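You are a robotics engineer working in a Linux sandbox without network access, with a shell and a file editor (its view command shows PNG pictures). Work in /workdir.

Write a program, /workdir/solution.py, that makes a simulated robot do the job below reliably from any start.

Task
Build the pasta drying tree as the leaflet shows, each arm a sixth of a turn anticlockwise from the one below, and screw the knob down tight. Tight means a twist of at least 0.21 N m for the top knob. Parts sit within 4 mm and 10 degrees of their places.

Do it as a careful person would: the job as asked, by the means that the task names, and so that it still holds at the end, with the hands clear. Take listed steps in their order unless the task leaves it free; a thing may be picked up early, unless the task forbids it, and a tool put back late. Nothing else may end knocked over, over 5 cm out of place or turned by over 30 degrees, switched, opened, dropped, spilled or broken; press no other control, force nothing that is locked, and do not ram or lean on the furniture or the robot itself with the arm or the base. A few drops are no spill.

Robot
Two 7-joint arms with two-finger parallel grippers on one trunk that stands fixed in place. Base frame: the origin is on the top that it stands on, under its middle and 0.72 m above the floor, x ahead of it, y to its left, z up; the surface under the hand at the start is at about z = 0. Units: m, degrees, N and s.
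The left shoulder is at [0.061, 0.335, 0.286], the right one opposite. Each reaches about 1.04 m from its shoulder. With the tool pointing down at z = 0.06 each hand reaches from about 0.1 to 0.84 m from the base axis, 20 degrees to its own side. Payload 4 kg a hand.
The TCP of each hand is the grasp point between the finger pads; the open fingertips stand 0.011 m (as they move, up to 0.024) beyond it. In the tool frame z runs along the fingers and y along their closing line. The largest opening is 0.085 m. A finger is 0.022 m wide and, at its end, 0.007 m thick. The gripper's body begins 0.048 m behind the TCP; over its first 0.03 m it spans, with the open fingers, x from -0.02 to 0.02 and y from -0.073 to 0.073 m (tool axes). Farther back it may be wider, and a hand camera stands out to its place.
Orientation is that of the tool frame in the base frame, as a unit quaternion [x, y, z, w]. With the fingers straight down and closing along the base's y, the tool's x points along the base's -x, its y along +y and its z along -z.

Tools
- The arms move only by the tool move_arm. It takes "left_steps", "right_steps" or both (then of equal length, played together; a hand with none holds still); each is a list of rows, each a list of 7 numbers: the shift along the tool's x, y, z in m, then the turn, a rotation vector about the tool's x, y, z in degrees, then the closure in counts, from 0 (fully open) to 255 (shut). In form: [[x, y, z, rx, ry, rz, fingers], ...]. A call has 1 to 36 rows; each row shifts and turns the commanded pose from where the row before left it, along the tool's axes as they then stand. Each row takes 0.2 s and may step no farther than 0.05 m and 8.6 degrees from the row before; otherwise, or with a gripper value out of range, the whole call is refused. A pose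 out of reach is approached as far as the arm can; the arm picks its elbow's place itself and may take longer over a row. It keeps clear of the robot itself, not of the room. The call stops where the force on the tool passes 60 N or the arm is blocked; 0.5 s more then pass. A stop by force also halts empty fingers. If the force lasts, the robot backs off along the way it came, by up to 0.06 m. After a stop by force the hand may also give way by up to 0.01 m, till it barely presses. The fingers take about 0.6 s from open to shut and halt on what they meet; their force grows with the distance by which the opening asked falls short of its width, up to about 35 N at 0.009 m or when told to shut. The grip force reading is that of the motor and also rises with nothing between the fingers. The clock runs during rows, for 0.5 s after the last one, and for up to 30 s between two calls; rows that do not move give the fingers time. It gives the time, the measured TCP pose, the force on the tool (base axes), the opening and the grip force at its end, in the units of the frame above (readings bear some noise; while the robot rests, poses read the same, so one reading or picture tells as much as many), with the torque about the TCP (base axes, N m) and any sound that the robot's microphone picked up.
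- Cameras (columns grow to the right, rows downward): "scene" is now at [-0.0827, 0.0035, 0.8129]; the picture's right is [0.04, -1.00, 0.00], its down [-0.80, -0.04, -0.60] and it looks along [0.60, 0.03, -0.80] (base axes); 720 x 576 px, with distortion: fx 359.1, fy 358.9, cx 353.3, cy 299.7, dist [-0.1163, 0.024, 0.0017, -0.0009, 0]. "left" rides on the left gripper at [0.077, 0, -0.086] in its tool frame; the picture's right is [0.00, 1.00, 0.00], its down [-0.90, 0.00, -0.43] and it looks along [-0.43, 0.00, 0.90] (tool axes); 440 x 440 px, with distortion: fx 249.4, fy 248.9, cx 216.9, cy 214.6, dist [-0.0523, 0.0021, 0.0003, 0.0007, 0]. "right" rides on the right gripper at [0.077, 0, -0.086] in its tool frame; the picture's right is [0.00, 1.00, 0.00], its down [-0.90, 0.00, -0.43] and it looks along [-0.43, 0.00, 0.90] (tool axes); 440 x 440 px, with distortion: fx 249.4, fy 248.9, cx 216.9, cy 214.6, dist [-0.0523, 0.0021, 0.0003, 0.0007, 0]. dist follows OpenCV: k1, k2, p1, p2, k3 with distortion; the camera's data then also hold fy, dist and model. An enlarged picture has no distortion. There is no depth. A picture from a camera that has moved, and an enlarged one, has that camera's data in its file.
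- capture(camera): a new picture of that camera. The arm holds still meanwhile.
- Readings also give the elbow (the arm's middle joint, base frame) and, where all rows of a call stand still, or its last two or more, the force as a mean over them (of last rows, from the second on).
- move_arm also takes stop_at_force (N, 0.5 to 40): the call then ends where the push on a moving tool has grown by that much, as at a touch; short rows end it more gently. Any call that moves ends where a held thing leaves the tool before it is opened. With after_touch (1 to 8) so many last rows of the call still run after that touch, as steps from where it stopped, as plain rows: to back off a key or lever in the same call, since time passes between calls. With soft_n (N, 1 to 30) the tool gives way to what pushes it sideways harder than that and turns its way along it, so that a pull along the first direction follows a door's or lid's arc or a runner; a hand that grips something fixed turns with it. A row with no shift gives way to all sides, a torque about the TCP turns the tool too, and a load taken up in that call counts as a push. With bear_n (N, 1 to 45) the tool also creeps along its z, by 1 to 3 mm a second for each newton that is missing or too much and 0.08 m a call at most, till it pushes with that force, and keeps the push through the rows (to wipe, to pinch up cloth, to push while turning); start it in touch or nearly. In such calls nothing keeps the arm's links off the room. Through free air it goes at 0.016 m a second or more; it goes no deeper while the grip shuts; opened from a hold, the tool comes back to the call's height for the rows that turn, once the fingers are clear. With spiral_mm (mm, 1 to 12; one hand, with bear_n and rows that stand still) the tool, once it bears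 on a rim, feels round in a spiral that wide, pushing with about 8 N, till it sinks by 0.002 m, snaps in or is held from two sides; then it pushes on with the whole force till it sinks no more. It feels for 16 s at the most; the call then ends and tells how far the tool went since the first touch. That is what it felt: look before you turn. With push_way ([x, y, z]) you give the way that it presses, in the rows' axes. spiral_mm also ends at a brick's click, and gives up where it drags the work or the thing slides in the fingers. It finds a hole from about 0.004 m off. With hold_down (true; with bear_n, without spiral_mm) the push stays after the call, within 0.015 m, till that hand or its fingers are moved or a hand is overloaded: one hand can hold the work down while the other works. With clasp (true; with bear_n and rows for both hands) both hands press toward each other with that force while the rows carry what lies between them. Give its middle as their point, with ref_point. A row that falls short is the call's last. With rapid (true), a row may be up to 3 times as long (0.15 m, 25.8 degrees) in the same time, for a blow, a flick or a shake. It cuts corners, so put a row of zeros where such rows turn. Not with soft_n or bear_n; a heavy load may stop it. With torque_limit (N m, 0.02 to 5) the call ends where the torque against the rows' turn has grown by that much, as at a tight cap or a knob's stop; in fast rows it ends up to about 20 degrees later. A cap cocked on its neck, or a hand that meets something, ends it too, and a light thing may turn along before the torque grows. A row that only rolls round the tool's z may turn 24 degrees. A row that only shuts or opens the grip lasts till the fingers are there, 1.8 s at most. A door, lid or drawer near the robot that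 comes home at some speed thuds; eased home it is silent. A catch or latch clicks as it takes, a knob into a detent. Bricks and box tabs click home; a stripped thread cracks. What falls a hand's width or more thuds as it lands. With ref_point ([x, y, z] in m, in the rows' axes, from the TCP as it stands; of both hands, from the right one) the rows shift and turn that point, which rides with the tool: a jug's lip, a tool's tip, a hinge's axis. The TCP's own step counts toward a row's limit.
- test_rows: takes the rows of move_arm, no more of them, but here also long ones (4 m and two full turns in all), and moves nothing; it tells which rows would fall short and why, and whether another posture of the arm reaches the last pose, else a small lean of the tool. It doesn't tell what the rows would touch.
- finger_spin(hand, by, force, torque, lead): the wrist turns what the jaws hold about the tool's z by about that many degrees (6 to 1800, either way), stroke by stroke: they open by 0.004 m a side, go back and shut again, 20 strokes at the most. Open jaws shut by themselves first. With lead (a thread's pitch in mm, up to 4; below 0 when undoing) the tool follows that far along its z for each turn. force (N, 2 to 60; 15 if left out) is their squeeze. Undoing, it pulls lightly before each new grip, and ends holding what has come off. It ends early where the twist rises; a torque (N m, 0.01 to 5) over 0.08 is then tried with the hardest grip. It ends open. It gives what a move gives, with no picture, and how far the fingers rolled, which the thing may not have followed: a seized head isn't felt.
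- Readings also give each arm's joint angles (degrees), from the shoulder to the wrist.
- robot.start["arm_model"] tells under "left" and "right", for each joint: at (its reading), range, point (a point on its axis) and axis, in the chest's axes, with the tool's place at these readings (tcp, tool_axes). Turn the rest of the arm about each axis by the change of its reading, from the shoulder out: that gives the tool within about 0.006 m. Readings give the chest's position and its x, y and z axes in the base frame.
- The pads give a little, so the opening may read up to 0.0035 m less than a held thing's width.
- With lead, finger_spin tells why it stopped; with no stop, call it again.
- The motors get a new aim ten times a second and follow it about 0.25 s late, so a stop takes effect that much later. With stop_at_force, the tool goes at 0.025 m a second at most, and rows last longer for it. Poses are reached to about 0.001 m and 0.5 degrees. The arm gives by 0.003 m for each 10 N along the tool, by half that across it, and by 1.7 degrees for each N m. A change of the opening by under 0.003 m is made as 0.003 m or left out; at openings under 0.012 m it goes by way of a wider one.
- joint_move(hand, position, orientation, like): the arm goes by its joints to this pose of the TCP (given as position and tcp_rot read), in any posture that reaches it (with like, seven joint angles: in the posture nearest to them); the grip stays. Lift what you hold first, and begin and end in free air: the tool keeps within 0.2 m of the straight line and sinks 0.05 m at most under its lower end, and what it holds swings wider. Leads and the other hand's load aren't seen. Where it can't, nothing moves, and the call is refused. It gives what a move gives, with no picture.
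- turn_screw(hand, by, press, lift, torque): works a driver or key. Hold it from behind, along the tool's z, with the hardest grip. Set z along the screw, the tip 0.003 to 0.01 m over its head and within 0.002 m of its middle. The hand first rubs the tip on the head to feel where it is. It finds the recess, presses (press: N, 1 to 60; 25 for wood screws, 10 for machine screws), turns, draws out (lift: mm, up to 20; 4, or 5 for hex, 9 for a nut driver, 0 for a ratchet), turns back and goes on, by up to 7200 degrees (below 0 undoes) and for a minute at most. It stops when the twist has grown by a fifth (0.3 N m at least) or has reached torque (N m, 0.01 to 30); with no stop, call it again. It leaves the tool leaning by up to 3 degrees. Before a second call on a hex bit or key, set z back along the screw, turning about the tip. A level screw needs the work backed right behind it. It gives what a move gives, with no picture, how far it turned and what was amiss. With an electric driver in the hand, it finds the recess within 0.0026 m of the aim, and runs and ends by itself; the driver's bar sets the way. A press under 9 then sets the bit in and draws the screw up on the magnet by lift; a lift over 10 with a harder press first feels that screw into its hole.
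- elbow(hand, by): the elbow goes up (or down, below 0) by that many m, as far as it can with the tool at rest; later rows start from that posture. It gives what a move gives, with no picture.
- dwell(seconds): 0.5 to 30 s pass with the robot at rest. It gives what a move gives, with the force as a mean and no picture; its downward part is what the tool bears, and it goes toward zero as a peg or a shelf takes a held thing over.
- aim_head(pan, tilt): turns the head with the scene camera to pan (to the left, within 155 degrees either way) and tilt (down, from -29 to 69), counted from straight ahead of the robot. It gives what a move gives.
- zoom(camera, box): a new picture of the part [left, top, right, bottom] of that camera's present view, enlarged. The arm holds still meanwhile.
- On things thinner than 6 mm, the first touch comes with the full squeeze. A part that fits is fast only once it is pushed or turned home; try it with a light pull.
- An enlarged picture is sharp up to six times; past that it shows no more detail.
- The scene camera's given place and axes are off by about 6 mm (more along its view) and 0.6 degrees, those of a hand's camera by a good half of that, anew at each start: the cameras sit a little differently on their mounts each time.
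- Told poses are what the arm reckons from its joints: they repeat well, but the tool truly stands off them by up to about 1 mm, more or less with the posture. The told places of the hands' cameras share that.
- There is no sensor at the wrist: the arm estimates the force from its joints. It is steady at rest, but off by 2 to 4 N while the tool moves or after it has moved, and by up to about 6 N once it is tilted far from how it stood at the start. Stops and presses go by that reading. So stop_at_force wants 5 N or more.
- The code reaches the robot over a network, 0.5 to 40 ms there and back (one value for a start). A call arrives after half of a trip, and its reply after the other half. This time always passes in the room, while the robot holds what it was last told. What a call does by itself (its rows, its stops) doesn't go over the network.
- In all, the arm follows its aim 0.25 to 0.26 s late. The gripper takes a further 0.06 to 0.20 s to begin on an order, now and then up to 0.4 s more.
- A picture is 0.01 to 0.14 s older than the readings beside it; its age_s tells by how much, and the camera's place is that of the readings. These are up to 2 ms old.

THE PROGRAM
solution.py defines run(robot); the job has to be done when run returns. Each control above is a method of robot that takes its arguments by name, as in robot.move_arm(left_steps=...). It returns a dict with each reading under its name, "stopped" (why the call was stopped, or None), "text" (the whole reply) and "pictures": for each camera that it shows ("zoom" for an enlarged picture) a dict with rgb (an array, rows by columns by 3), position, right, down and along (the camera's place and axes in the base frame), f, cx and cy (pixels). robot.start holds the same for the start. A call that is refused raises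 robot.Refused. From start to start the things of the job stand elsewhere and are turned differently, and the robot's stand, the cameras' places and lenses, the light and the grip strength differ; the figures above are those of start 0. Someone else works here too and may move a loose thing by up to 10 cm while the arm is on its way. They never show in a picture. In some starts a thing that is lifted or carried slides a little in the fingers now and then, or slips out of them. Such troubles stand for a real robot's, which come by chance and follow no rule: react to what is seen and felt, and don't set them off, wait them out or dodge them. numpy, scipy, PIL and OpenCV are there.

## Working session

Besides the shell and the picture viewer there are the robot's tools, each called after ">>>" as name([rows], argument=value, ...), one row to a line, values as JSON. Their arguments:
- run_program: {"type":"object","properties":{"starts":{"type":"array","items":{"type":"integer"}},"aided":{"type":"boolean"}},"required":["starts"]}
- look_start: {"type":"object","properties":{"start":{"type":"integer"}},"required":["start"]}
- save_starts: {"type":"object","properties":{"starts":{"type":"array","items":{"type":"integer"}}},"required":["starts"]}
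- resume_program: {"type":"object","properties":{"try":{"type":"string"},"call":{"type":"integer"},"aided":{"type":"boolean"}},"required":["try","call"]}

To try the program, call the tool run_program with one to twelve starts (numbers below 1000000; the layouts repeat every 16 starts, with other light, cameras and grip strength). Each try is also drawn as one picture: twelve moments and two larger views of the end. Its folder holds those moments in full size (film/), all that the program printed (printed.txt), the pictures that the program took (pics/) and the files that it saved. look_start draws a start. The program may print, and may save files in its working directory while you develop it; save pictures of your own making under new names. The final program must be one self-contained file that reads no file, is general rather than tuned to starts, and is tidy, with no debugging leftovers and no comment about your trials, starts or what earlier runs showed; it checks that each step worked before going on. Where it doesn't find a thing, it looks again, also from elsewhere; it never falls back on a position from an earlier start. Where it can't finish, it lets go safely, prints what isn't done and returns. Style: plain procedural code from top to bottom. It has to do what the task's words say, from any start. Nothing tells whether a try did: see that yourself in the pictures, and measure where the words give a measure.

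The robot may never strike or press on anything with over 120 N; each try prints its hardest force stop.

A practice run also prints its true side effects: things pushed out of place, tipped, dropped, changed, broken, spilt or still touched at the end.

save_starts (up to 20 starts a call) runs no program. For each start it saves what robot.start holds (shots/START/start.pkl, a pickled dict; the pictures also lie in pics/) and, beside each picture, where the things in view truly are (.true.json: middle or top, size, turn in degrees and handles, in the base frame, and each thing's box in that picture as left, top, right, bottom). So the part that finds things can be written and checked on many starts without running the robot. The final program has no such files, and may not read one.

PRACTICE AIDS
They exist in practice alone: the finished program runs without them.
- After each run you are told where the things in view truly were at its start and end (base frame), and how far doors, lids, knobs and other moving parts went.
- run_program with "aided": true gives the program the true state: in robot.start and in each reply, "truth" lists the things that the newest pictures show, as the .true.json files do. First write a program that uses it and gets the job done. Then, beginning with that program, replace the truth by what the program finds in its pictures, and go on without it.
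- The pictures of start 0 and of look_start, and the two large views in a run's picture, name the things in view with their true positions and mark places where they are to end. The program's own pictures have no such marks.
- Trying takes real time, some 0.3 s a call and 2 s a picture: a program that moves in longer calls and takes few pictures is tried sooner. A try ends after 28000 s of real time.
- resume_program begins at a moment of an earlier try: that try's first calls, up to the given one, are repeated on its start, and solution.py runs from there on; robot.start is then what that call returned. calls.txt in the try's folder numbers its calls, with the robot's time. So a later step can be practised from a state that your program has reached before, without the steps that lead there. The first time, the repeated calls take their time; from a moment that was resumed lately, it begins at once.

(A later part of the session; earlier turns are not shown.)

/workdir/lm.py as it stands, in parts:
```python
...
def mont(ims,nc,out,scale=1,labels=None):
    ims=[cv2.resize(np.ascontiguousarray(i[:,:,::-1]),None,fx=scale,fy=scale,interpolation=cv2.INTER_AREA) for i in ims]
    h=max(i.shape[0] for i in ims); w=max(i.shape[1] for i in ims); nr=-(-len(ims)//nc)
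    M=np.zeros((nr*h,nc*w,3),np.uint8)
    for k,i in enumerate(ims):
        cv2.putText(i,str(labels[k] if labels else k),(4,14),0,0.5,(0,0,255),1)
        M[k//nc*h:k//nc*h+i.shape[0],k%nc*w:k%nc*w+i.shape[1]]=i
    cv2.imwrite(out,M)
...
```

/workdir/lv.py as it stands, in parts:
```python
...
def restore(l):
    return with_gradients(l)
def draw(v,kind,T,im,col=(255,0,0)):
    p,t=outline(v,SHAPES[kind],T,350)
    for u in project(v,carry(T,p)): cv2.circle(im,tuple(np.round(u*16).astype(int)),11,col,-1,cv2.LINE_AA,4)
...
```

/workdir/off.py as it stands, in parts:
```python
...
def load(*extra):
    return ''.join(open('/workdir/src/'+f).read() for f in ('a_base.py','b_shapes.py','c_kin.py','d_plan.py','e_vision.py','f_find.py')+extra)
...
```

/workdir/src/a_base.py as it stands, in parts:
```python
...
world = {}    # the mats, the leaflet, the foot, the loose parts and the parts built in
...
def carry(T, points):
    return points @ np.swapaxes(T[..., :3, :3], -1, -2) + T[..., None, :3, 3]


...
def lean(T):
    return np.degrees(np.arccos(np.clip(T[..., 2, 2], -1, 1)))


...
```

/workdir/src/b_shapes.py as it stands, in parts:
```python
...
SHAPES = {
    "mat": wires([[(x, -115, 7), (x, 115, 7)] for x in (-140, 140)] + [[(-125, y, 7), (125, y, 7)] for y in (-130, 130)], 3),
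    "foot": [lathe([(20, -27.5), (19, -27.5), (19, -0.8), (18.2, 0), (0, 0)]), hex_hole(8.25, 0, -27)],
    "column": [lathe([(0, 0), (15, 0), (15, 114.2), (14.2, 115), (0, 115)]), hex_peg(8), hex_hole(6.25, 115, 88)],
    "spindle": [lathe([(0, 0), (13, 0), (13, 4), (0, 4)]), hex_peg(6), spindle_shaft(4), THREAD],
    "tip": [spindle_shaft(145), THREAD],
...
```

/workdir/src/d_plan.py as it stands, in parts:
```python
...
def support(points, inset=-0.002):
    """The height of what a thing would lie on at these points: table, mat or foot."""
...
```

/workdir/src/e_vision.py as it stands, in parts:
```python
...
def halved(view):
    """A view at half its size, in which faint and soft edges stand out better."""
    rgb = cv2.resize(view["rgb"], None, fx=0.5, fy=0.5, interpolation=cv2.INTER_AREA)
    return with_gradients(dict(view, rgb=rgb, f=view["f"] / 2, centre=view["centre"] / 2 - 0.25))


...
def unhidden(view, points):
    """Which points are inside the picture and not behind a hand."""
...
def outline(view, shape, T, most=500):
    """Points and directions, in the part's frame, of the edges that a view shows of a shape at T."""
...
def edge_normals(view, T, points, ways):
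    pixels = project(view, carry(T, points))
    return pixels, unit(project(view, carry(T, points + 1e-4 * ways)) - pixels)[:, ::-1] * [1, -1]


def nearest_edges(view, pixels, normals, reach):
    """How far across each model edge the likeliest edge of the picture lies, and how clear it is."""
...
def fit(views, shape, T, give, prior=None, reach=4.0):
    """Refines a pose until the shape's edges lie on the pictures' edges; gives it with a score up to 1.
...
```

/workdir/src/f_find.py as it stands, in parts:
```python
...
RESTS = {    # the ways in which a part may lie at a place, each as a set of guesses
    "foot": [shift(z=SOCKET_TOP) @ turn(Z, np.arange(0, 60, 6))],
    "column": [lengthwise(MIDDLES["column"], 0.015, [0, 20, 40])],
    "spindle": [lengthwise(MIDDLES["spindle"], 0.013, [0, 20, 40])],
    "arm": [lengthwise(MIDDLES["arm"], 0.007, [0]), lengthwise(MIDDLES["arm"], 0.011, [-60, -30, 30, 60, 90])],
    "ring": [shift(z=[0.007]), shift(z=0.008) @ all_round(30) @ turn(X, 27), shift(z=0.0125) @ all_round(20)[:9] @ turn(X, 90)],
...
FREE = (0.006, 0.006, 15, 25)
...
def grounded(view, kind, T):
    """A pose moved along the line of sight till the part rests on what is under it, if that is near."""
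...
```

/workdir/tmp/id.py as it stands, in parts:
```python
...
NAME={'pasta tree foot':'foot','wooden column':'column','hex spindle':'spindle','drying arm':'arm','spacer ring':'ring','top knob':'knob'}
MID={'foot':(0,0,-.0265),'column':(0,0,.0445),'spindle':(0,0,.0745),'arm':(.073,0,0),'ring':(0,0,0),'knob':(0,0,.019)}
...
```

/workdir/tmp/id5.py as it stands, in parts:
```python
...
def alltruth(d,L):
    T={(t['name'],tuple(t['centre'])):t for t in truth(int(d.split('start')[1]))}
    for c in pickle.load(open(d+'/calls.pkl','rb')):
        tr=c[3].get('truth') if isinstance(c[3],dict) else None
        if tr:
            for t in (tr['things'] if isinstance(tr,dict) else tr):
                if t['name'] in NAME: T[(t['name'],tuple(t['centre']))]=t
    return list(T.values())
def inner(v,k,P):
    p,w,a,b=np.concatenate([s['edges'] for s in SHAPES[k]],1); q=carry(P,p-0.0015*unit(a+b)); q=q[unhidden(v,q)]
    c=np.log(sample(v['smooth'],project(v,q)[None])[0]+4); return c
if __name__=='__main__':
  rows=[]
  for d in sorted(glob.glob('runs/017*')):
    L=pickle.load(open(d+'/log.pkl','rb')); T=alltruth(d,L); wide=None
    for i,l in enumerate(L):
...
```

```bash
cd /workdir && sed -i 's/^    c=np.log(sample(v/    if len(q)<5: return q\n    c=np.log(sample(v/' tmp/id5.py && python3 tmp/id5.py > tmp/o.txt; wc -l tmp/o.txt; awk '{k=$1" "$2; n[k]++; if(n[k]<=9 || ($1=="ring" && $2==1 && n[k]>16)|| ($1=="arm" && $2==1 && n[k]>20)) print}' tmp/o.txt
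```

```text
420 tmp/o.txt
arm  1 22  36 v0.90 s0.85 f0.77 e1.3 gap-2 l9/9 | G0.43 RG-0.07 GB0.03 bg0.49 sd0.21
arm  1 22  32 v0.93 s0.84 f0.74 e0.4 gap-1 l4/0 | G0.67 RG-0.15 GB-0.01 bg0.37 sd0.10
arm  1 17  37 v0.91 s0.84 f0.73 e1.4 gap-1 l3/0 | G0.67 RG-0.15 GB-0.02 bg0.38 sd0.09
arm  1 29  45 v0.94 s0.84 f0.72 e1.2 gap-0 l4/0 | G0.62 RG-0.09 GB0.02 bg0.40 sd0.11
arm  1 29  48 v0.90 s0.83 f0.80 e0.9 gap-4 l3/0 | G0.54 RG-0.09 GB0.02 bg0.37 sd0.13
arm  1 17  39 v0.90 s0.83 f0.77 e2.0 gap-7 l22/24 | G0.43 RG-0.08 GB0.04 bg0.51 sd0.16
arm  1 17  34 v0.95 s0.82 f0.69 e1.3 gap-0 l7/0 | G0.69 RG-0.15 GB-0.02 bg0.49 sd0.09
arm  1 17  38 v0.90 s0.82 f0.76 e1.9 gap-4 l2/0 | G0.50 RG-0.11 GB0.01 bg0.39 sd0.14
arm  1 29  46 v0.94 s0.82 f0.80 e0.8 gap-5 l3/0 | G0.56 RG-0.10 GB0.01 bg0.48 sd0.14
arm  1 28 177 v0.79 s0.79 f0.79 e1.2 gap-3 l1/0 | G0.80 RG-0.06 GB0.07 bg0.38 sd0.26
arm  1 28  87 v0.67 s0.79 f0.78 e0.9 gap-9 l3/0 | G0.28 RG-0.07 GB0.01 bg0.42 sd0.16
arm  1 28 176 v0.89 s0.78 f0.80 e1.3 gap-4 l1/0 | G0.87 RG-0.06 GB0.07 bg0.41 sd0.26
arm  1 29  47 v0.91 s0.78 f0.78 e0.6 gap-6 l3/1 | G0.55 RG-0.08 GB0.01 bg0.46 sd0.11
arm  1 28  35 v0.94 s0.78 f0.81 e0.7 gap-5 l3/0 | G0.60 RG-0.24 GB-0.11 bg0.42 sd0.16
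arm  1 28 120 v0.95 s0.77 f0.81 e0.5 gap0 l2/0 | G0.63 RG-0.18 GB-0.04 bg0.61 sd0.12
arm  1 22  34 v0.92 s0.76 f0.76 e0.2 gap1 l4/2 | G0.51 RG-0.11 GB-0.00 bg0.55 sd0.12
arm  1 28 142 v0.83 s0.76 f0.77 e0.9 gap-5 l1/0 | G0.58 RG-0.07 GB0.07 bg0.39 sd0.26
arm  1 17  35 v0.93 s0.76 f0.77 e1.9 gap-1 l2/2 | G0.59 RG-0.13 GB-0.01 bg0.52 sd0.12
arm  1 28  33 v0.95 s0.76 f0.78 e0.7 gap-1 l2/0 | G0.48 RG-0.15 GB-0.05 bg0.43 sd0.14
arm  1 28  37 v0.92 s0.75 f0.76 e1.6 gap-8 l4/0 | G0.51 RG-0.18 GB-0.07 bg0.41 sd0.14
arm  1 28 141 v0.92 s0.74 f0.77 e0.8 gap-3 l1/0 | G0.62 RG-0.06 GB0.06 bg0.41 sd0.27
arm  1 28 144 v0.72 s0.74 f0.77 e0.8 gap-5 l1/0 | G0.71 RG-0.07 GB0.06 bg0.37 sd0.27
arm  1 28 143 v0.78 s0.73 f0.77 e0.8 gap1 l1/0 | G0.66 RG-0.06 GB0.06 bg0.46 sd0.27
arm  1 28  34 v0.94 s0.70 f0.63 e1.7 gap6 l7/0 | G0.57 RG-0.22 GB-0.12 bg0.39 sd0.19
arm  1 22  35 v0.91 s0.66 f0.57 e1.6 gap2 l30/29 | G0.42 RG-0.11 GB-0.03 bg0.22 sd0.24
arm  0 29 177 v0.45 s0.94 f0.87 e128.5 gap-4 l27/0 | G-0.38 RG-0.02 GB-0.01 bg-0.48 sd0.05
arm  0 17 137 v0.71 s0.65 f0.44 e184.1 gap7 l65/0 | G0.18 RG-0.02 GB0.02 bg0.23 sd0.08
arm  0 28  15 v0.36 s0.64 f0.36 e74.9 gap-10 l73/82 | G0.05 RG-0.04 GB-0.11 bg-0.04 sd0.05
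arm  0 17 108 v0.36 s0.64 f0.45 e68.1 gap-16 l74/0 | G0.51 RG-0.12 GB-0.12 bg0.38 sd0.42
arm  0 22  69 v0.57 s0.64 f0.52 e197.8 gap-1 l45/29 | G0.37 RG-0.21 GB-0.29 bg0.14 sd0.24
arm  0 22 103 v0.40 s0.63 f0.48 e173.3 gap6 l56/9 | G-0.53 RG0.03 GB-0.06 bg-0.46 sd0.26
arm  0 17 138 v0.60 s0.63 f0.43 e171.6 gap-14 l66/0 | G0.20 RG-0.04 GB-0.00 bg0.27 sd0.04
arm  0 17 139 v0.47 s0.61 f0.43 e192.9 gap5 l65/0 | G0.27 RG-0.06 GB0.01 bg0.22 sd0.09
arm  0 22 106 v0.35 s0.61 f0.50 e171.2 gap6 l56/9 | G-0.52 RG0.03 GB-0.06 bg-0.47 sd0.26
colu 1 17  10 v0.95 s0.83 f0.84 e0.6 gap1 l90/90 | G0.55 RG-0.26 GB-0.04 bg0.48 sd0.13
colu 1 22  10 v0.91 s0.80 f0.84 e0.4 gap0 l90/90 | G0.44 RG-0.11 GB-0.01 bg0.53 sd0.15
colu 1 29  11 v1.00 s0.76 f0.80 e0.8 gap1 l90/90 | G0.34 RG-0.12 GB-0.02 bg0.54 sd0.14
colu 1 28  10 v0.99 s0.71 f0.70 e0.8 gap6 l90/90 | G0.44 RG-0.17 GB-0.08 bg0.34 sd0.15
colu 0 29  39 v0.60 s0.54 f0.39 e15.1 gap-44 l115/0 | G0.21 RG-0.48 GB-0.40 bg0.05 sd0.39
colu 0 28  31 v0.61 s0.53 f0.46 e24.2 gap3 l93/0 | G-0.08 RG-0.53 GB-0.57 bg-0.09 sd0.14
colu 0 29  40 v0.60 s0.52 f0.57 e40.2 gap25 l91/0 | G0.07 RG-0.50 GB-0.52 bg-0.22 sd0.16
foot 1 28  27 v1.72 s0.67 f0.78 e0.4 gap26 l0/0 | G0.20 RG-0.36 GB-0.39 bg-0.10 sd0.31
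foot 1 17  51 v2.00 s0.66 f0.72 e0.5 gap26 l0/0 | G0.42 RG-0.32 GB-0.34 bg-0.02 sd0.08
foot 1 29  10 v1.87 s0.65 f0.71 e1.8 gap27 l1/0 | G0.28 RG-0.37 GB-0.33 bg-0.04 sd0.33
foot 1 22  52 v2.00 s0.63 f0.70 e2.2 gap24 l0/0 | G0.40 RG-0.32 GB-0.32 bg0.06 sd0.16
knob 1 17  19 v0.71 s0.95 f0.94 e0.9 gap-0 l0/0 | G-0.36 RG-0.01 GB-0.11 bg-0.31 sd0.15
knob 1 22 220 v0.69 s0.77 f0.81 e1.6 gap-0 l82/82 | G-0.24 RG-0.00 GB-0.08 bg-0.20 sd0.17
knob 1 22 177 v0.66 s0.76 f0.75 e1.0 gap-1 l82/82 | G-0.23 RG-0.01 GB-0.08 bg-0.20 sd0.14
knob 1 22 184 v0.55 s0.76 f0.76 e1.0 gap-0 l82/82 | G-0.32 RG-0.01 GB-0.08 bg-0.19 sd0.14
knob 1 29 146 v0.63 s0.73 f0.74 e1.1 gap-0 l180/180 | G-0.40 RG-0.12 GB-0.22 bg-0.54 sd0.40
knob 1 29 123 v0.59 s0.72 f0.69 e0.3 gap-1 l180/180 | G-0.21 RG-0.02 GB-0.12 bg-0.17 sd0.12
knob 1 29 147 v0.61 s0.71 f0.72 e1.0 gap-0 l180/180 | G-0.51 RG-0.12 GB-0.21 bg-0.54 sd0.40
knob 1 29 104 v0.61 s0.60 f0.60 e0.2 gap-1 l180/180 | G-0.05 RG-0.03 GB-0.09 bg-0.15 sd0.31
knob 1 29 211 v0.46 s0.59 f0.58 e0.7 gap-0 l180/180 | G-0.31 RG-0.01 GB-0.11 bg-0.24 sd0.27
knob 0 29 205 v0.77 s0.97 f0.97 e12.5 gap5 l2/0 | G-0.96 RG-0.01 GB-0.08 bg-0.68 sd0.07
knob 0 29 224 v0.67 s0.74 f0.53 e86.7 gap-18 l65/0 | G0.28 RG-0.37 GB-0.25 bg0.23 sd0.16
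knob 0 29  68 v0.90 s0.73 f0.57 e106.5 gap9 l76/1 | G-0.20 RG0.04 GB0.13 bg-0.13 sd0.13
knob 0 28 134 v0.67 s0.64 f0.35 e92.3 gap0 l64/82 | G-0.13 RG-0.14 GB-0.19 bg-0.29 sd0.09
knob 0 22 200 v0.82 s0.59 f0.57 e514.4 gap-2 l87/0 | G-0.07 RG-0.01 GB0.02 bg-0.85 sd0.53
knob 0 17 131 v0.43 s0.59 f0.44 e172.7 gap31 l78/0 | G0.10 RG0.03 GB0.01 bg0.08 sd0.11
knob 0 28 246 v0.61 s0.58 f0.43 e382.7 gap21 l64/82 | G0.39 RG-0.21 GB-0.29 bg-0.84 sd0.29
knob 0 28 212 v0.63 s0.57 f0.50 e301.8 gap13 l83/0 | G-0.10 RG0.04 GB-0.14 bg-0.33 sd0.15
knob 0 29  87 v0.66 s0.56 f0.40 e43.8 gap4 l70/0 | G-0.40 RG-0.04 GB-0.07 bg-0.29 sd0.30
ring 1 17 206 v0.64 s0.94 f0.87 e4.2 gap-4 l36/36 | G0.41 RG-0.11 GB-0.18 bg0.13 sd0.02
ring 1 28  21 v0.70 s0.92 f0.87 e3.1 gap0 l15/0 | G-0.20 RG0.01 GB-0.13 bg-0.32 sd0.02
ring 1 17 130 v0.50 s0.89 f0.87 e2.4 gap-4 l9/0 | G-0.26 RG-0.02 GB-0.14 bg-0.12 sd0.05
ring 1 17  82 v0.57 s0.88 f0.88 e1.2 gap-0 l34/34 | G-0.50 RG-0.02 GB-0.13 bg-0.43 sd0.45
ring 1 17  85 v0.55 s0.88 f0.88 e1.2 gap-0 l34/34 | G-0.53 RG-0.02 GB-0.14 bg-0.48 sd0.45
ring 1 17  89 v0.53 s0.88 f0.88 e1.2 gap-1 l34/34 | G-0.48 RG-0.01 GB-0.13 bg-0.44 sd0.45
ring 1 17  16 v0.79 s0.87 f0.85 e0.6 gap1 l0/0 | G-0.00 RG-0.10 GB-0.20 bg-0.19 sd0.27
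ring 1 28  20 v0.73 s0.87 f0.84 e1.6 gap-2 l0/0 | G-0.01 RG-0.08 GB-0.21 bg-0.26 sd0.43
ring 1 17  84 v0.55 s0.86 f0.90 e0.9 gap0 l36/36 | G-0.65 RG-0.01 GB-0.13 bg-0.74 sd0.48
ring 1 17 195 v0.50 s0.82 f0.84 e2.2 gap-1 l35/36 | G0.05 RG-0.07 GB-0.18 bg-0.37 sd0.45
ring 1 28  16 v0.99 s0.80 f0.78 e2.0 gap-2 l0/0 | G-0.28 RG0.01 GB-0.12 bg-0.42 sd0.24
ring 1 22  24 v0.59 s0.80 f0.80 e1.3 gap-1 l1/0 | G-0.25 RG-0.04 GB-0.14 bg-0.40 sd0.26
ring 1 28  17 v0.85 s0.80 f0.78 e0.6 gap-2 l0/0 | G0.01 RG-0.05 GB-0.17 bg-0.33 sd0.40
ring 1 22  61 v0.77 s0.79 f0.78 e1.6 gap1 l1/0 | G-0.48 RG-0.06 GB-0.13 bg-0.39 sd0.44
ring 1 17  20 v0.67 s0.76 f0.77 e0.5 gap-0 l22/22 | G-0.61 RG-0.04 GB-0.15 bg-0.48 sd0.36
ring 1 17 127 v0.61 s0.76 f0.81 e1.4 gap1 l0/0 | G-0.20 RG-0.02 GB-0.14 bg-0.09 sd0.11
ring 1 29 223 v0.74 s0.76 f0.84 e1.6 gap-1 l0/0 | G-0.56 RG-0.04 GB-0.09 bg-0.59 sd0.40
ring 1 28  19 v0.75 s0.74 f0.70 e1.6 gap-2 l1/0 | G-0.31 RG0.03 GB-0.12 bg-0.21 sd0.19
ring 1 29  26 v0.69 s0.73 f0.73 e1.1 gap-1 l0/0 | G-0.45 RG-0.08 GB-0.17 bg-0.21 sd0.25
ring 1 28  69 v0.61 s0.70 f0.73 e1.4 gap-4 l0/0 | G-0.49 RG-0.06 GB-0.20 bg-0.48 sd0.39
ring 1 17 191 v0.57 s0.69 f0.78 e2.0 gap-1 l22/22 | G-0.33 RG0.00 GB-0.11 bg-0.60 sd0.28
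ring 1 22 158 v0.58 s0.68 f0.76 e1.5 gap-1 l25/25 | G-0.43 RG-0.02 GB-0.12 bg-0.28 sd0.34
ring 1 29  27 v0.61 s0.67 f0.77 e0.9 gap-1 l39/39 | G-0.33 RG-0.07 GB-0.17 bg-0.36 sd0.20
ring 1 22 147 v0.65 s0.65 f0.72 e1.4 gap0 l25/25 | G-0.32 RG-0.07 GB-0.14 bg-0.28 sd0.41
ring 1 17  88 v0.53 s0.65 f0.45 e5.1 gap4 l26/22 | G-0.30 RG0.01 GB-0.11 bg-0.17 sd0.06
ring 1 22 179 v0.65 s0.63 f0.81 e1.9 gap0 l24/25 | G-0.35 RG-0.02 GB-0.11 bg-0.29 sd0.27
ring 1 29 143 v0.69 s0.63 f0.70 e0.8 gap0 l31/31 | G-0.47 RG-0.07 GB-0.17 bg-0.31 sd0.38
ring 1 17  79 v0.66 s0.62 f0.73 e1.8 gap-0 l0/0 | G-0.62 RG-0.02 GB-0.13 bg-0.48 sd0.45
ring 1 17  86 v0.54 s0.62 f0.70 e1.9 gap2 l0/0 | G-0.66 RG-0.01 GB-0.12 bg-0.51 sd0.46
ring 1 17  24 v0.56 s0.61 f0.66 e1.1 gap-0 l0/0 | G-0.46 RG-0.04 GB-0.15 bg-0.31 sd0.36
ring 1 22 189 v0.49 s0.60 f0.80 e1.7 gap-2 l24/25 | G-0.34 RG-0.04 GB-0.11 bg-0.45 sd0.27
ring 1 17  26 v0.54 s0.59 f0.64 e1.1 gap-0 l0/0 | G-0.53 RG-0.03 GB-0.15 bg-0.35 sd0.36
ring 1 29 124 v0.56 s0.52 f0.37 e2.8 gap-8 l42/39 | G-0.46 RG-0.32 GB-0.34 bg-0.45 sd0.22
ring 1 29 108 v0.60 s0.45 f0.30 e8.5 gap-7 l38/39 | G-0.19 RG-0.27 GB-0.25 bg-0.42 sd0.18
ring 1 29  35 v0.51 s0.40 f0.29 e11.0 gap-5 l37/39 | G-0.32 RG-0.22 GB-0.17 bg-0.33 sd0.26
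ring 0 29 237 v0.57 s0.98 f0.88 e75.7 gap-10 l7/0 | G0.79 RG-0.09 GB0.02 bg0.64 sd0.04
ring 0 28 199 v0.60 s0.85 f0.74 e411.6 gap14 l109/0 | G0.42 RG-0.09 GB-0.16 bg0.57 sd0.06
ring 0 29 208 v0.54 s0.80 f0.80 e97.4 gap-6 l88/0 | G0.09 RG-0.52 GB-0.52 bg0.19 sd0.06
ring 0 28 190 v0.47 s0.78 f0.81 e52.0 gap-5 l76/0 | G0.36 RG-0.50 GB-0.52 bg0.03 sd0.14
ring 0 17 120 v0.34 s0.78 f0.74 e250.8 gap14 l95/24 | G-0.52 RG-0.03 GB-0.17 bg-0.37 sd0.14
ring 0 28 166 v0.58 s0.78 f0.60 e538.7 gap5 l91/0 | G0.37 RG-0.28 GB-0.34 bg0.03 sd0.10
ring 0 22 202 v0.61 s0.77 f0.79 e182.7 gap17 l95/29 | G-0.50 RG0.07 GB-0.06 bg-0.53 sd0.06
ring 0 22 247 v0.46 s0.77 f0.77 e510.5 gap15 l90/29 | G0.57 RG-0.27 GB-0.27 bg0.55 sd0.24
ring 0 29 162 v0.56 s0.75 f0.75 e26.1 gap1 l93/0 | G0.35 RG-0.09 GB0.05 bg0.45 sd0.35
spin 1 29 188 v0.98 s0.78 f0.74 e2.1 gap-1 l90/90 | G0.20 RG-0.30 GB-0.33 bg0.22 sd0.32
spin 1 29 189 v0.95 s0.77 f0.73 e1.6 gap1 l90/90 | G0.21 RG-0.30 GB-0.33 bg0.21 sd0.30
spin 1 29 136 v0.82 s0.77 f0.78 e1.6 gap0 l90/90 | G0.32 RG-0.34 GB-0.36 bg0.25 sd0.23
spin 1 29 116 v0.92 s0.76 f0.75 e1.8 gap3 l88/90 | G0.25 RG-0.31 GB-0.34 bg0.27 sd0.27
spin 1 29 115 v0.93 s0.76 f0.76 e1.5 gap3 l88/90 | G0.29 RG-0.31 GB-0.34 bg0.25 sd0.26
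spin 1 29 134 v0.87 s0.76 f0.78 e1.7 gap1 l90/90 | G0.35 RG-0.34 GB-0.36 bg0.23 sd0.23
spin 1 29 135 v0.86 s0.75 f0.78 e1.6 gap0 l90/90 | G0.29 RG-0.34 GB-0.36 bg0.24 sd0.24
spin 1 29 137 v0.72 s0.75 f0.79 e1.7 gap1 l90/90 | G0.33 RG-0.34 GB-0.37 bg0.25 sd0.23
spin 1 28  11 v0.99 s0.69 f0.59 e2.8 gap6 l95/90 | G0.25 RG-0.31 GB-0.44 bg0.02 sd0.22
spin 0 29  16 v0.97 s0.68 f0.63 e13.0 gap12 l95/90 | G0.09 RG-0.36 GB-0.40 bg0.10 sd0.33
spin 0 28 103 v0.53 s0.62 f0.55 e145.0 gap7 l69/0 | G0.35 RG-0.02 GB0.02 bg0.18 sd0.08
spin 0 28 102 v0.58 s0.59 f0.51 e168.7 gap7 l87/0 | G0.36 RG-0.02 GB0.02 bg0.20 sd0.06
spin 0 28 101 v0.58 s0.59 f0.50 e169.5 gap5 l88/0 | G0.36 RG-0.03 GB0.02 bg0.20 sd0.07
spin 0 28  46 v0.38 s0.59 f0.46 e25.3 gap15 l91/0 | G-0.10 RG-0.49 GB-0.57 bg0.14 sd0.24
spin 0 22 239 v0.73 s0.58 f0.61 e239.4 gap-82 l119/29 | G-0.06 RG-0.11 GB-0.17 bg-0.19 sd0.35
spin 0 17  69 v0.51 s0.58 f0.56 e148.7 gap-8 l98/0 | G0.15 RG0.01 GB0.03 bg0.17 sd0.12
spin 0 17  75 v0.47 s0.57 f0.51 e153.1 gap-1 l87/0 | G0.23 RG-0.01 GB0.01 bg0.19 sd0.10
spin 0 17  71 v0.49 s0.56 f0.54 e161.3 gap-1 l84/0 | G0.22 RG-0.03 GB0.01 bg0.22 sd0.14
966
```

```bash
cd /workdir && cat > tmp/id6.py <<'E'
exec(open('/workdir/tmp/id5.py').read().split("if __name__")[0])
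def minor(v,k,P):
    p,w=outline(v,SHAPES[k],P)
    if len(p)<12: return 0
    px,n=edge_normals(v,P,p,w); o,s=nearest_edges(v,px,n,1.2); hit=s*np.exp(-.5*o**2)
    u=np.linalg.eigh(n.T@n)[1][:,0]; wt=(n@u)**4; return wt@hit/wt.sum()
rows=[];ims=[];lab=[]
for d in sorted(glob.glob('runs/017*')):
    L=pickle.load(open(d+'/log.pkl','rb')); T=alltruth(d,L); wide=None
    for i,l in enumerate(L):
        if 'result' not in l:
            if l['f']<300: wide=l
            continue
        world.update(mats=l['mats'],built=l['built']); v=restore(l); sc,k,P=l['result']
        G=grounded(v,k,P) if k!='foot' else P
        c=carry(G,np.array([MID[k]]))[0]; t=min(T,key=lambda t:norm(np.subtract(t['centre'],c))); e=norm(c-t['centre'])*1000
        good=NAME[t['name']]==k and e<14
        pts=carry(P,np.concatenate([s['edges'][0] for s in SHAPES[k]])); vis=unhidden(v,pts).mean()
        if vis<.9: continue
        col=inner(v,k,P); m=np.median(col,0)
        W=np.log(wide['rgb'].reshape(-1,3)+4.); wood=np.median(W[(W[:,0]-W[:,2])>.3],0); m=m-wood
        full=fit([v],SHAPES[k],P,FREE,reach=1.3)[1]; gap=(pts[:,2]-support(pts,.004)).min()*1000
        warm=m[0]-m[2]
        cls='steel' if warm<-.5 else 'beech' if m[1]>.15 else 'walnut'
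        okc=cls=={'ring':'walnut','knob':'walnut','arm':'beech','column':'beech'}.get(k,'steel')
        rows.append((k,good,d[-2:],i,l['vote'],sc,full,minor(halved(v),k,P),minor(v,k,P),e,gap,lean(P),t['tilt'],m[1],warm,okc))
pickle.dump(rows,open('tmp/rows.pkl','wb'))
for k in RESTS:
    for good in (1,0):
        R=sorted([r for r in rows if r[0]==k and r[1]==good and (good or r[-1])],key=lambda r:(1 if good else -1)*(min(r[5],r[7])))
        print(k,good,len(R),'wrong colour:',[(r[2],r[3],round(r[13],2),round(r[14],2)) for r in R if not r[-1]])
        for r in R[:5]: print('   %s %3d v%.2f s%.2f f%.2f m%.2f mf%.2f e%.1f gap%.0f l%.0f/%d | G%.2f W%.2f'%r[2:-1])
E
python3 tmp/id6.py | sed 's/np.float[0-9]*//g'
```

```text
foot 1 4 wrong colour: []
   22  52 v2.00 s0.63 f0.70 m0.72 mf0.76 e2.2 gap24 l0/0 | G0.40 W-0.64
   28  27 v1.72 s0.67 f0.78 m0.63 mf0.80 e0.4 gap26 l0/0 | G0.20 W-0.75
   17  51 v2.00 s0.66 f0.72 m0.64 mf0.78 e0.5 gap26 l0/0 | G0.42 W-0.66
   29  10 v1.87 s0.65 f0.71 m0.65 mf0.71 e1.8 gap27 l1/0 | G0.28 W-0.69
foot 0 0 wrong colour: []
column 1 4 wrong colour: []
   28  10 v0.99 s0.71 f0.70 m0.55 mf0.43 e0.8 gap6 l90/90 | G0.44 W-0.26
   29  11 v1.00 s0.76 f0.80 m0.71 mf0.67 e0.8 gap1 l90/90 | G0.34 W-0.14
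   17  10 v0.95 s0.83 f0.84 m0.71 mf0.74 e0.6 gap1 l90/90 | G0.55 W-0.31
   22  10 v0.91 s0.80 f0.84 m0.72 mf0.76 e0.4 gap0 l90/90 | G0.44 W-0.12
column 0 7 wrong colour: []
   29 166 v0.57 s0.43 f0.39 m0.49 mf0.44 e113.6 gap-5 l95/1 | G0.16 W0.10
   22  67 v0.61 s0.35 f0.28 m0.26 mf0.19 e90.7 gap5 l89/9 | G0.17 W-0.33
   28 175 v0.59 s0.29 f0.22 m0.14 mf0.11 e211.9 gap11 l91/0 | G0.31 W0.22
   17 175 v0.77 s0.27 f0.20 m0.14 mf0.12 e383.6 gap-12 l92/0 | G0.28 W-0.23
   28 173 v0.62 s0.31 f0.26 m0.13 mf0.10 e231.1 gap5 l84/0 | G0.34 W0.13
spindle 1 15 wrong colour: []
   17  11 v0.98 s0.64 f0.56 m0.42 mf0.38 e3.5 gap5 l91/90 | G0.09 W-0.80
   22  13 v0.99 s0.61 f0.56 m0.44 mf0.36 e4.3 gap10 l90/90 | G0.12 W-0.98
   22  14 v0.96 s0.64 f0.54 m0.44 mf0.39 e3.7 gap3 l91/90 | G0.13 W-0.84
   29  17 v0.97 s0.61 f0.55 m0.48 mf0.40 e2.8 gap6 l90/90 | G0.04 W-0.81
   29  99 v0.97 s0.64 f0.58 m0.52 mf0.45 e3.6 gap-4 l93/90 | G0.40 W-0.65
spindle 0 5 wrong colour: []
   17 244 v0.43 s0.48 f0.44 m0.30 mf0.22 e463.9 gap7 l91/36 | G0.10 W-0.59
   17 247 v0.37 s0.49 f0.47 m0.30 mf0.32 e456.7 gap7 l87/36 | G-0.05 W-0.60
   28  46 v0.38 s0.59 f0.46 m0.27 mf0.19 e25.3 gap15 l91/0 | G-0.10 W-1.06
   17 246 v0.40 s0.50 f0.35 m0.24 mf0.28 e456.7 gap5 l87/36 | G0.02 W-0.60
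   22 227 v0.58 s0.45 f0.33 m0.15 mf0.17 e466.3 gap-12 l95/82 | G-0.17 W-0.55
arm 1 36 wrong colour: []
   22  35 v0.91 s0.66 f0.57 m0.58 mf0.55 e1.6 gap2 l30/29 | G0.42 W-0.13
   28 144 v0.72 s0.74 f0.77 m0.60 mf0.63 e0.8 gap-5 l1/0 | G0.71 W-0.00
   28 142 v0.83 s0.76 f0.77 m0.61 mf0.64 e0.9 gap-5 l1/0 | G0.58 W0.00
   28 141 v0.92 s0.74 f0.77 m0.62 mf0.63 e0.8 gap-3 l1/0 | G0.62 W0.00
   28  34 v0.94 s0.70 f0.63 m0.63 mf0.52 e1.7 gap6 l7/0 | G0.57 W-0.34
arm 0 52 wrong colour: []
   29 154 v0.46 s0.51 f0.41 m0.48 mf0.42 e81.8 gap-12 l28/1 | G0.23 W0.02
   29 157 v0.39 s0.48 f0.35 m0.51 mf0.42 e99.8 gap-10 l75/1 | G0.16 W-0.03
   22  72 v0.44 s0.47 f0.34 m0.60 mf0.43 e101.3 gap-5 l2/9 | G0.25 W-0.32
   22  71 v0.46 s0.46 f0.33 m0.61 mf0.44 e103.7 gap-6 l2/9 | G0.28 W-0.34
   29 156 v0.40 s0.46 f0.36 m0.48 mf0.40 e130.1 gap-26 l104/1 | G0.26 W0.02
ring 1 41 wrong colour: [('29', 124, (-0.46), (-0.66)), ('29', 108, (-0.19), (-0.51)), ('17', 206, (0.41), (-0.29))]
   29  35 v0.51 s0.40 f0.29 m0.35 mf0.23 e11.0 gap-5 l37/39 | G-0.32 W-0.39
   29 124 v0.56 s0.52 f0.37 m0.43 mf0.28 e2.8 gap-8 l42/39 | G-0.46 W-0.66
   29 108 v0.60 s0.45 f0.30 m0.45 mf0.23 e8.5 gap-7 l38/39 | G-0.19 W-0.51
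   17  86 v0.54 s0.62 f0.70 m0.54 mf0.63 e1.9 gap2 l0/0 | G-0.66 W-0.13
   22 189 v0.49 s0.60 f0.80 m0.54 mf0.68 e1.7 gap-2 l24/25 | G-0.34 W-0.15
ring 0 143 wrong colour: []
   28  71 v0.58 s0.55 f0.45 m0.48 mf0.24 e24.1 gap-19 l86/82 | G-0.66 W-0.02
   17  17 v0.77 s0.64 f0.33 m0.47 mf0.28 e218.8 gap0 l104/36 | G-0.19 W0.10
   17 142 v0.62 s0.63 f0.43 m0.47 mf0.47 e250.9 gap1 l100/36 | G-0.17 W0.13
   22 191 v0.48 s0.51 f0.30 m0.46 mf0.41 e64.0 gap4 l42/0 | G-0.20 W0.01
   28 116 v0.45 s0.74 f0.70 m0.46 mf0.33 e464.8 gap-10 l90/82 | G-0.72 W0.06
knob 1 9 wrong colour: []
   28  18 v0.80 s0.50 f0.42 m0.64 mf0.55 e9.9 gap-15 l22/82 | G-0.61 W-0.00
   29 211 v0.46 s0.59 f0.58 m0.54 mf0.51 e0.7 gap-0 l180/180 | G-0.31 W-0.11
   29 226 v0.54 s0.55 f0.60 m0.56 mf0.49 e0.7 gap2 l179/180 | G-0.18 W-0.05
   29 123 v0.59 s0.72 f0.69 m0.61 mf0.66 e0.3 gap-1 l180/180 | G-0.21 W-0.15
   29 147 v0.61 s0.71 f0.72 m0.74 mf0.78 e1.0 gap-0 l180/180 | G-0.51 W-0.33
knob 0 69 wrong colour: []
   29  85 v0.70 s0.55 f0.52 m0.55 mf0.44 e46.8 gap-3 l80/1 | G-0.35 W0.02
   28  81 v0.64 s0.48 f0.40 m0.50 mf0.41 e18.0 gap14 l82/82 | G-0.25 W-0.32
   29 230 v0.50 s0.45 f0.36 m0.50 mf0.39 e8.1 gap-16 l178/0 | G-0.32 W-0.03
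   29 227 v0.53 s0.44 f0.33 m0.44 mf0.31 e15.3 gap-10 l78/0 | G-0.09 W-0.43
   29 210 v0.48 s0.43 f0.30 m0.49 mf0.31 e18.6 gap-6 l175/0 | G-0.47 W-0.05
```

```bash
cd /workdir && cat > tmp/id7.py <<'E'
exec(open('/workdir/tmp/id5.py').read().split("if __name__")[0])
ims=[];lab=[]
for n,ids in ((28,(18,71,81,134,11)),(29,(35,108,124,16,205))):
    L=pickle.load(open(f'runs/017_start{n}/log.pkl','rb'))
    for i in ids:
        l=L[i]; v=restore(l); im=l['rgb'].copy(); draw(v,l['result'][1],l['result'][2],im); ims.append(im); lab.append(f'{n} {i}')
        if n==28 and i<100 and i>11: print(i,l['mark'][:2,3]*1000,[(f['kind'][0],round(float(f['score']),2),int(lean(f['T']))) for f in l['fits']])
mont(ims,5,'tmp/a.png',.8,lab)
E
python3 tmp/id7.py
```

```text
18 [401.  232.1] [('r', 0.35, 17), ('r', 0.35, 26), ('r', 0.33, 98), ('k', 0.45, 3), ('k', 0.31, 176), ('k', 0.31, 87), ('k', 0.5, 21)]
71 [400.9 222.5] [('r', 0.28, 6), ('r', 0.36, 25), ('r', 0.55, 85), ('k', 0.33, 5), ('k', 0.23, 175), ('k', 0.34, 89), ('k', 0.4, 24)]
81 [399.9 230.8] [('r', 0.2, 7), ('r', 0.31, 35), ('r', 0.41, 79), ('k', 0.37, 12), ('k', 0.23, 175), ('k', 0.48, 83), ('k', 0.5, 27)]
```

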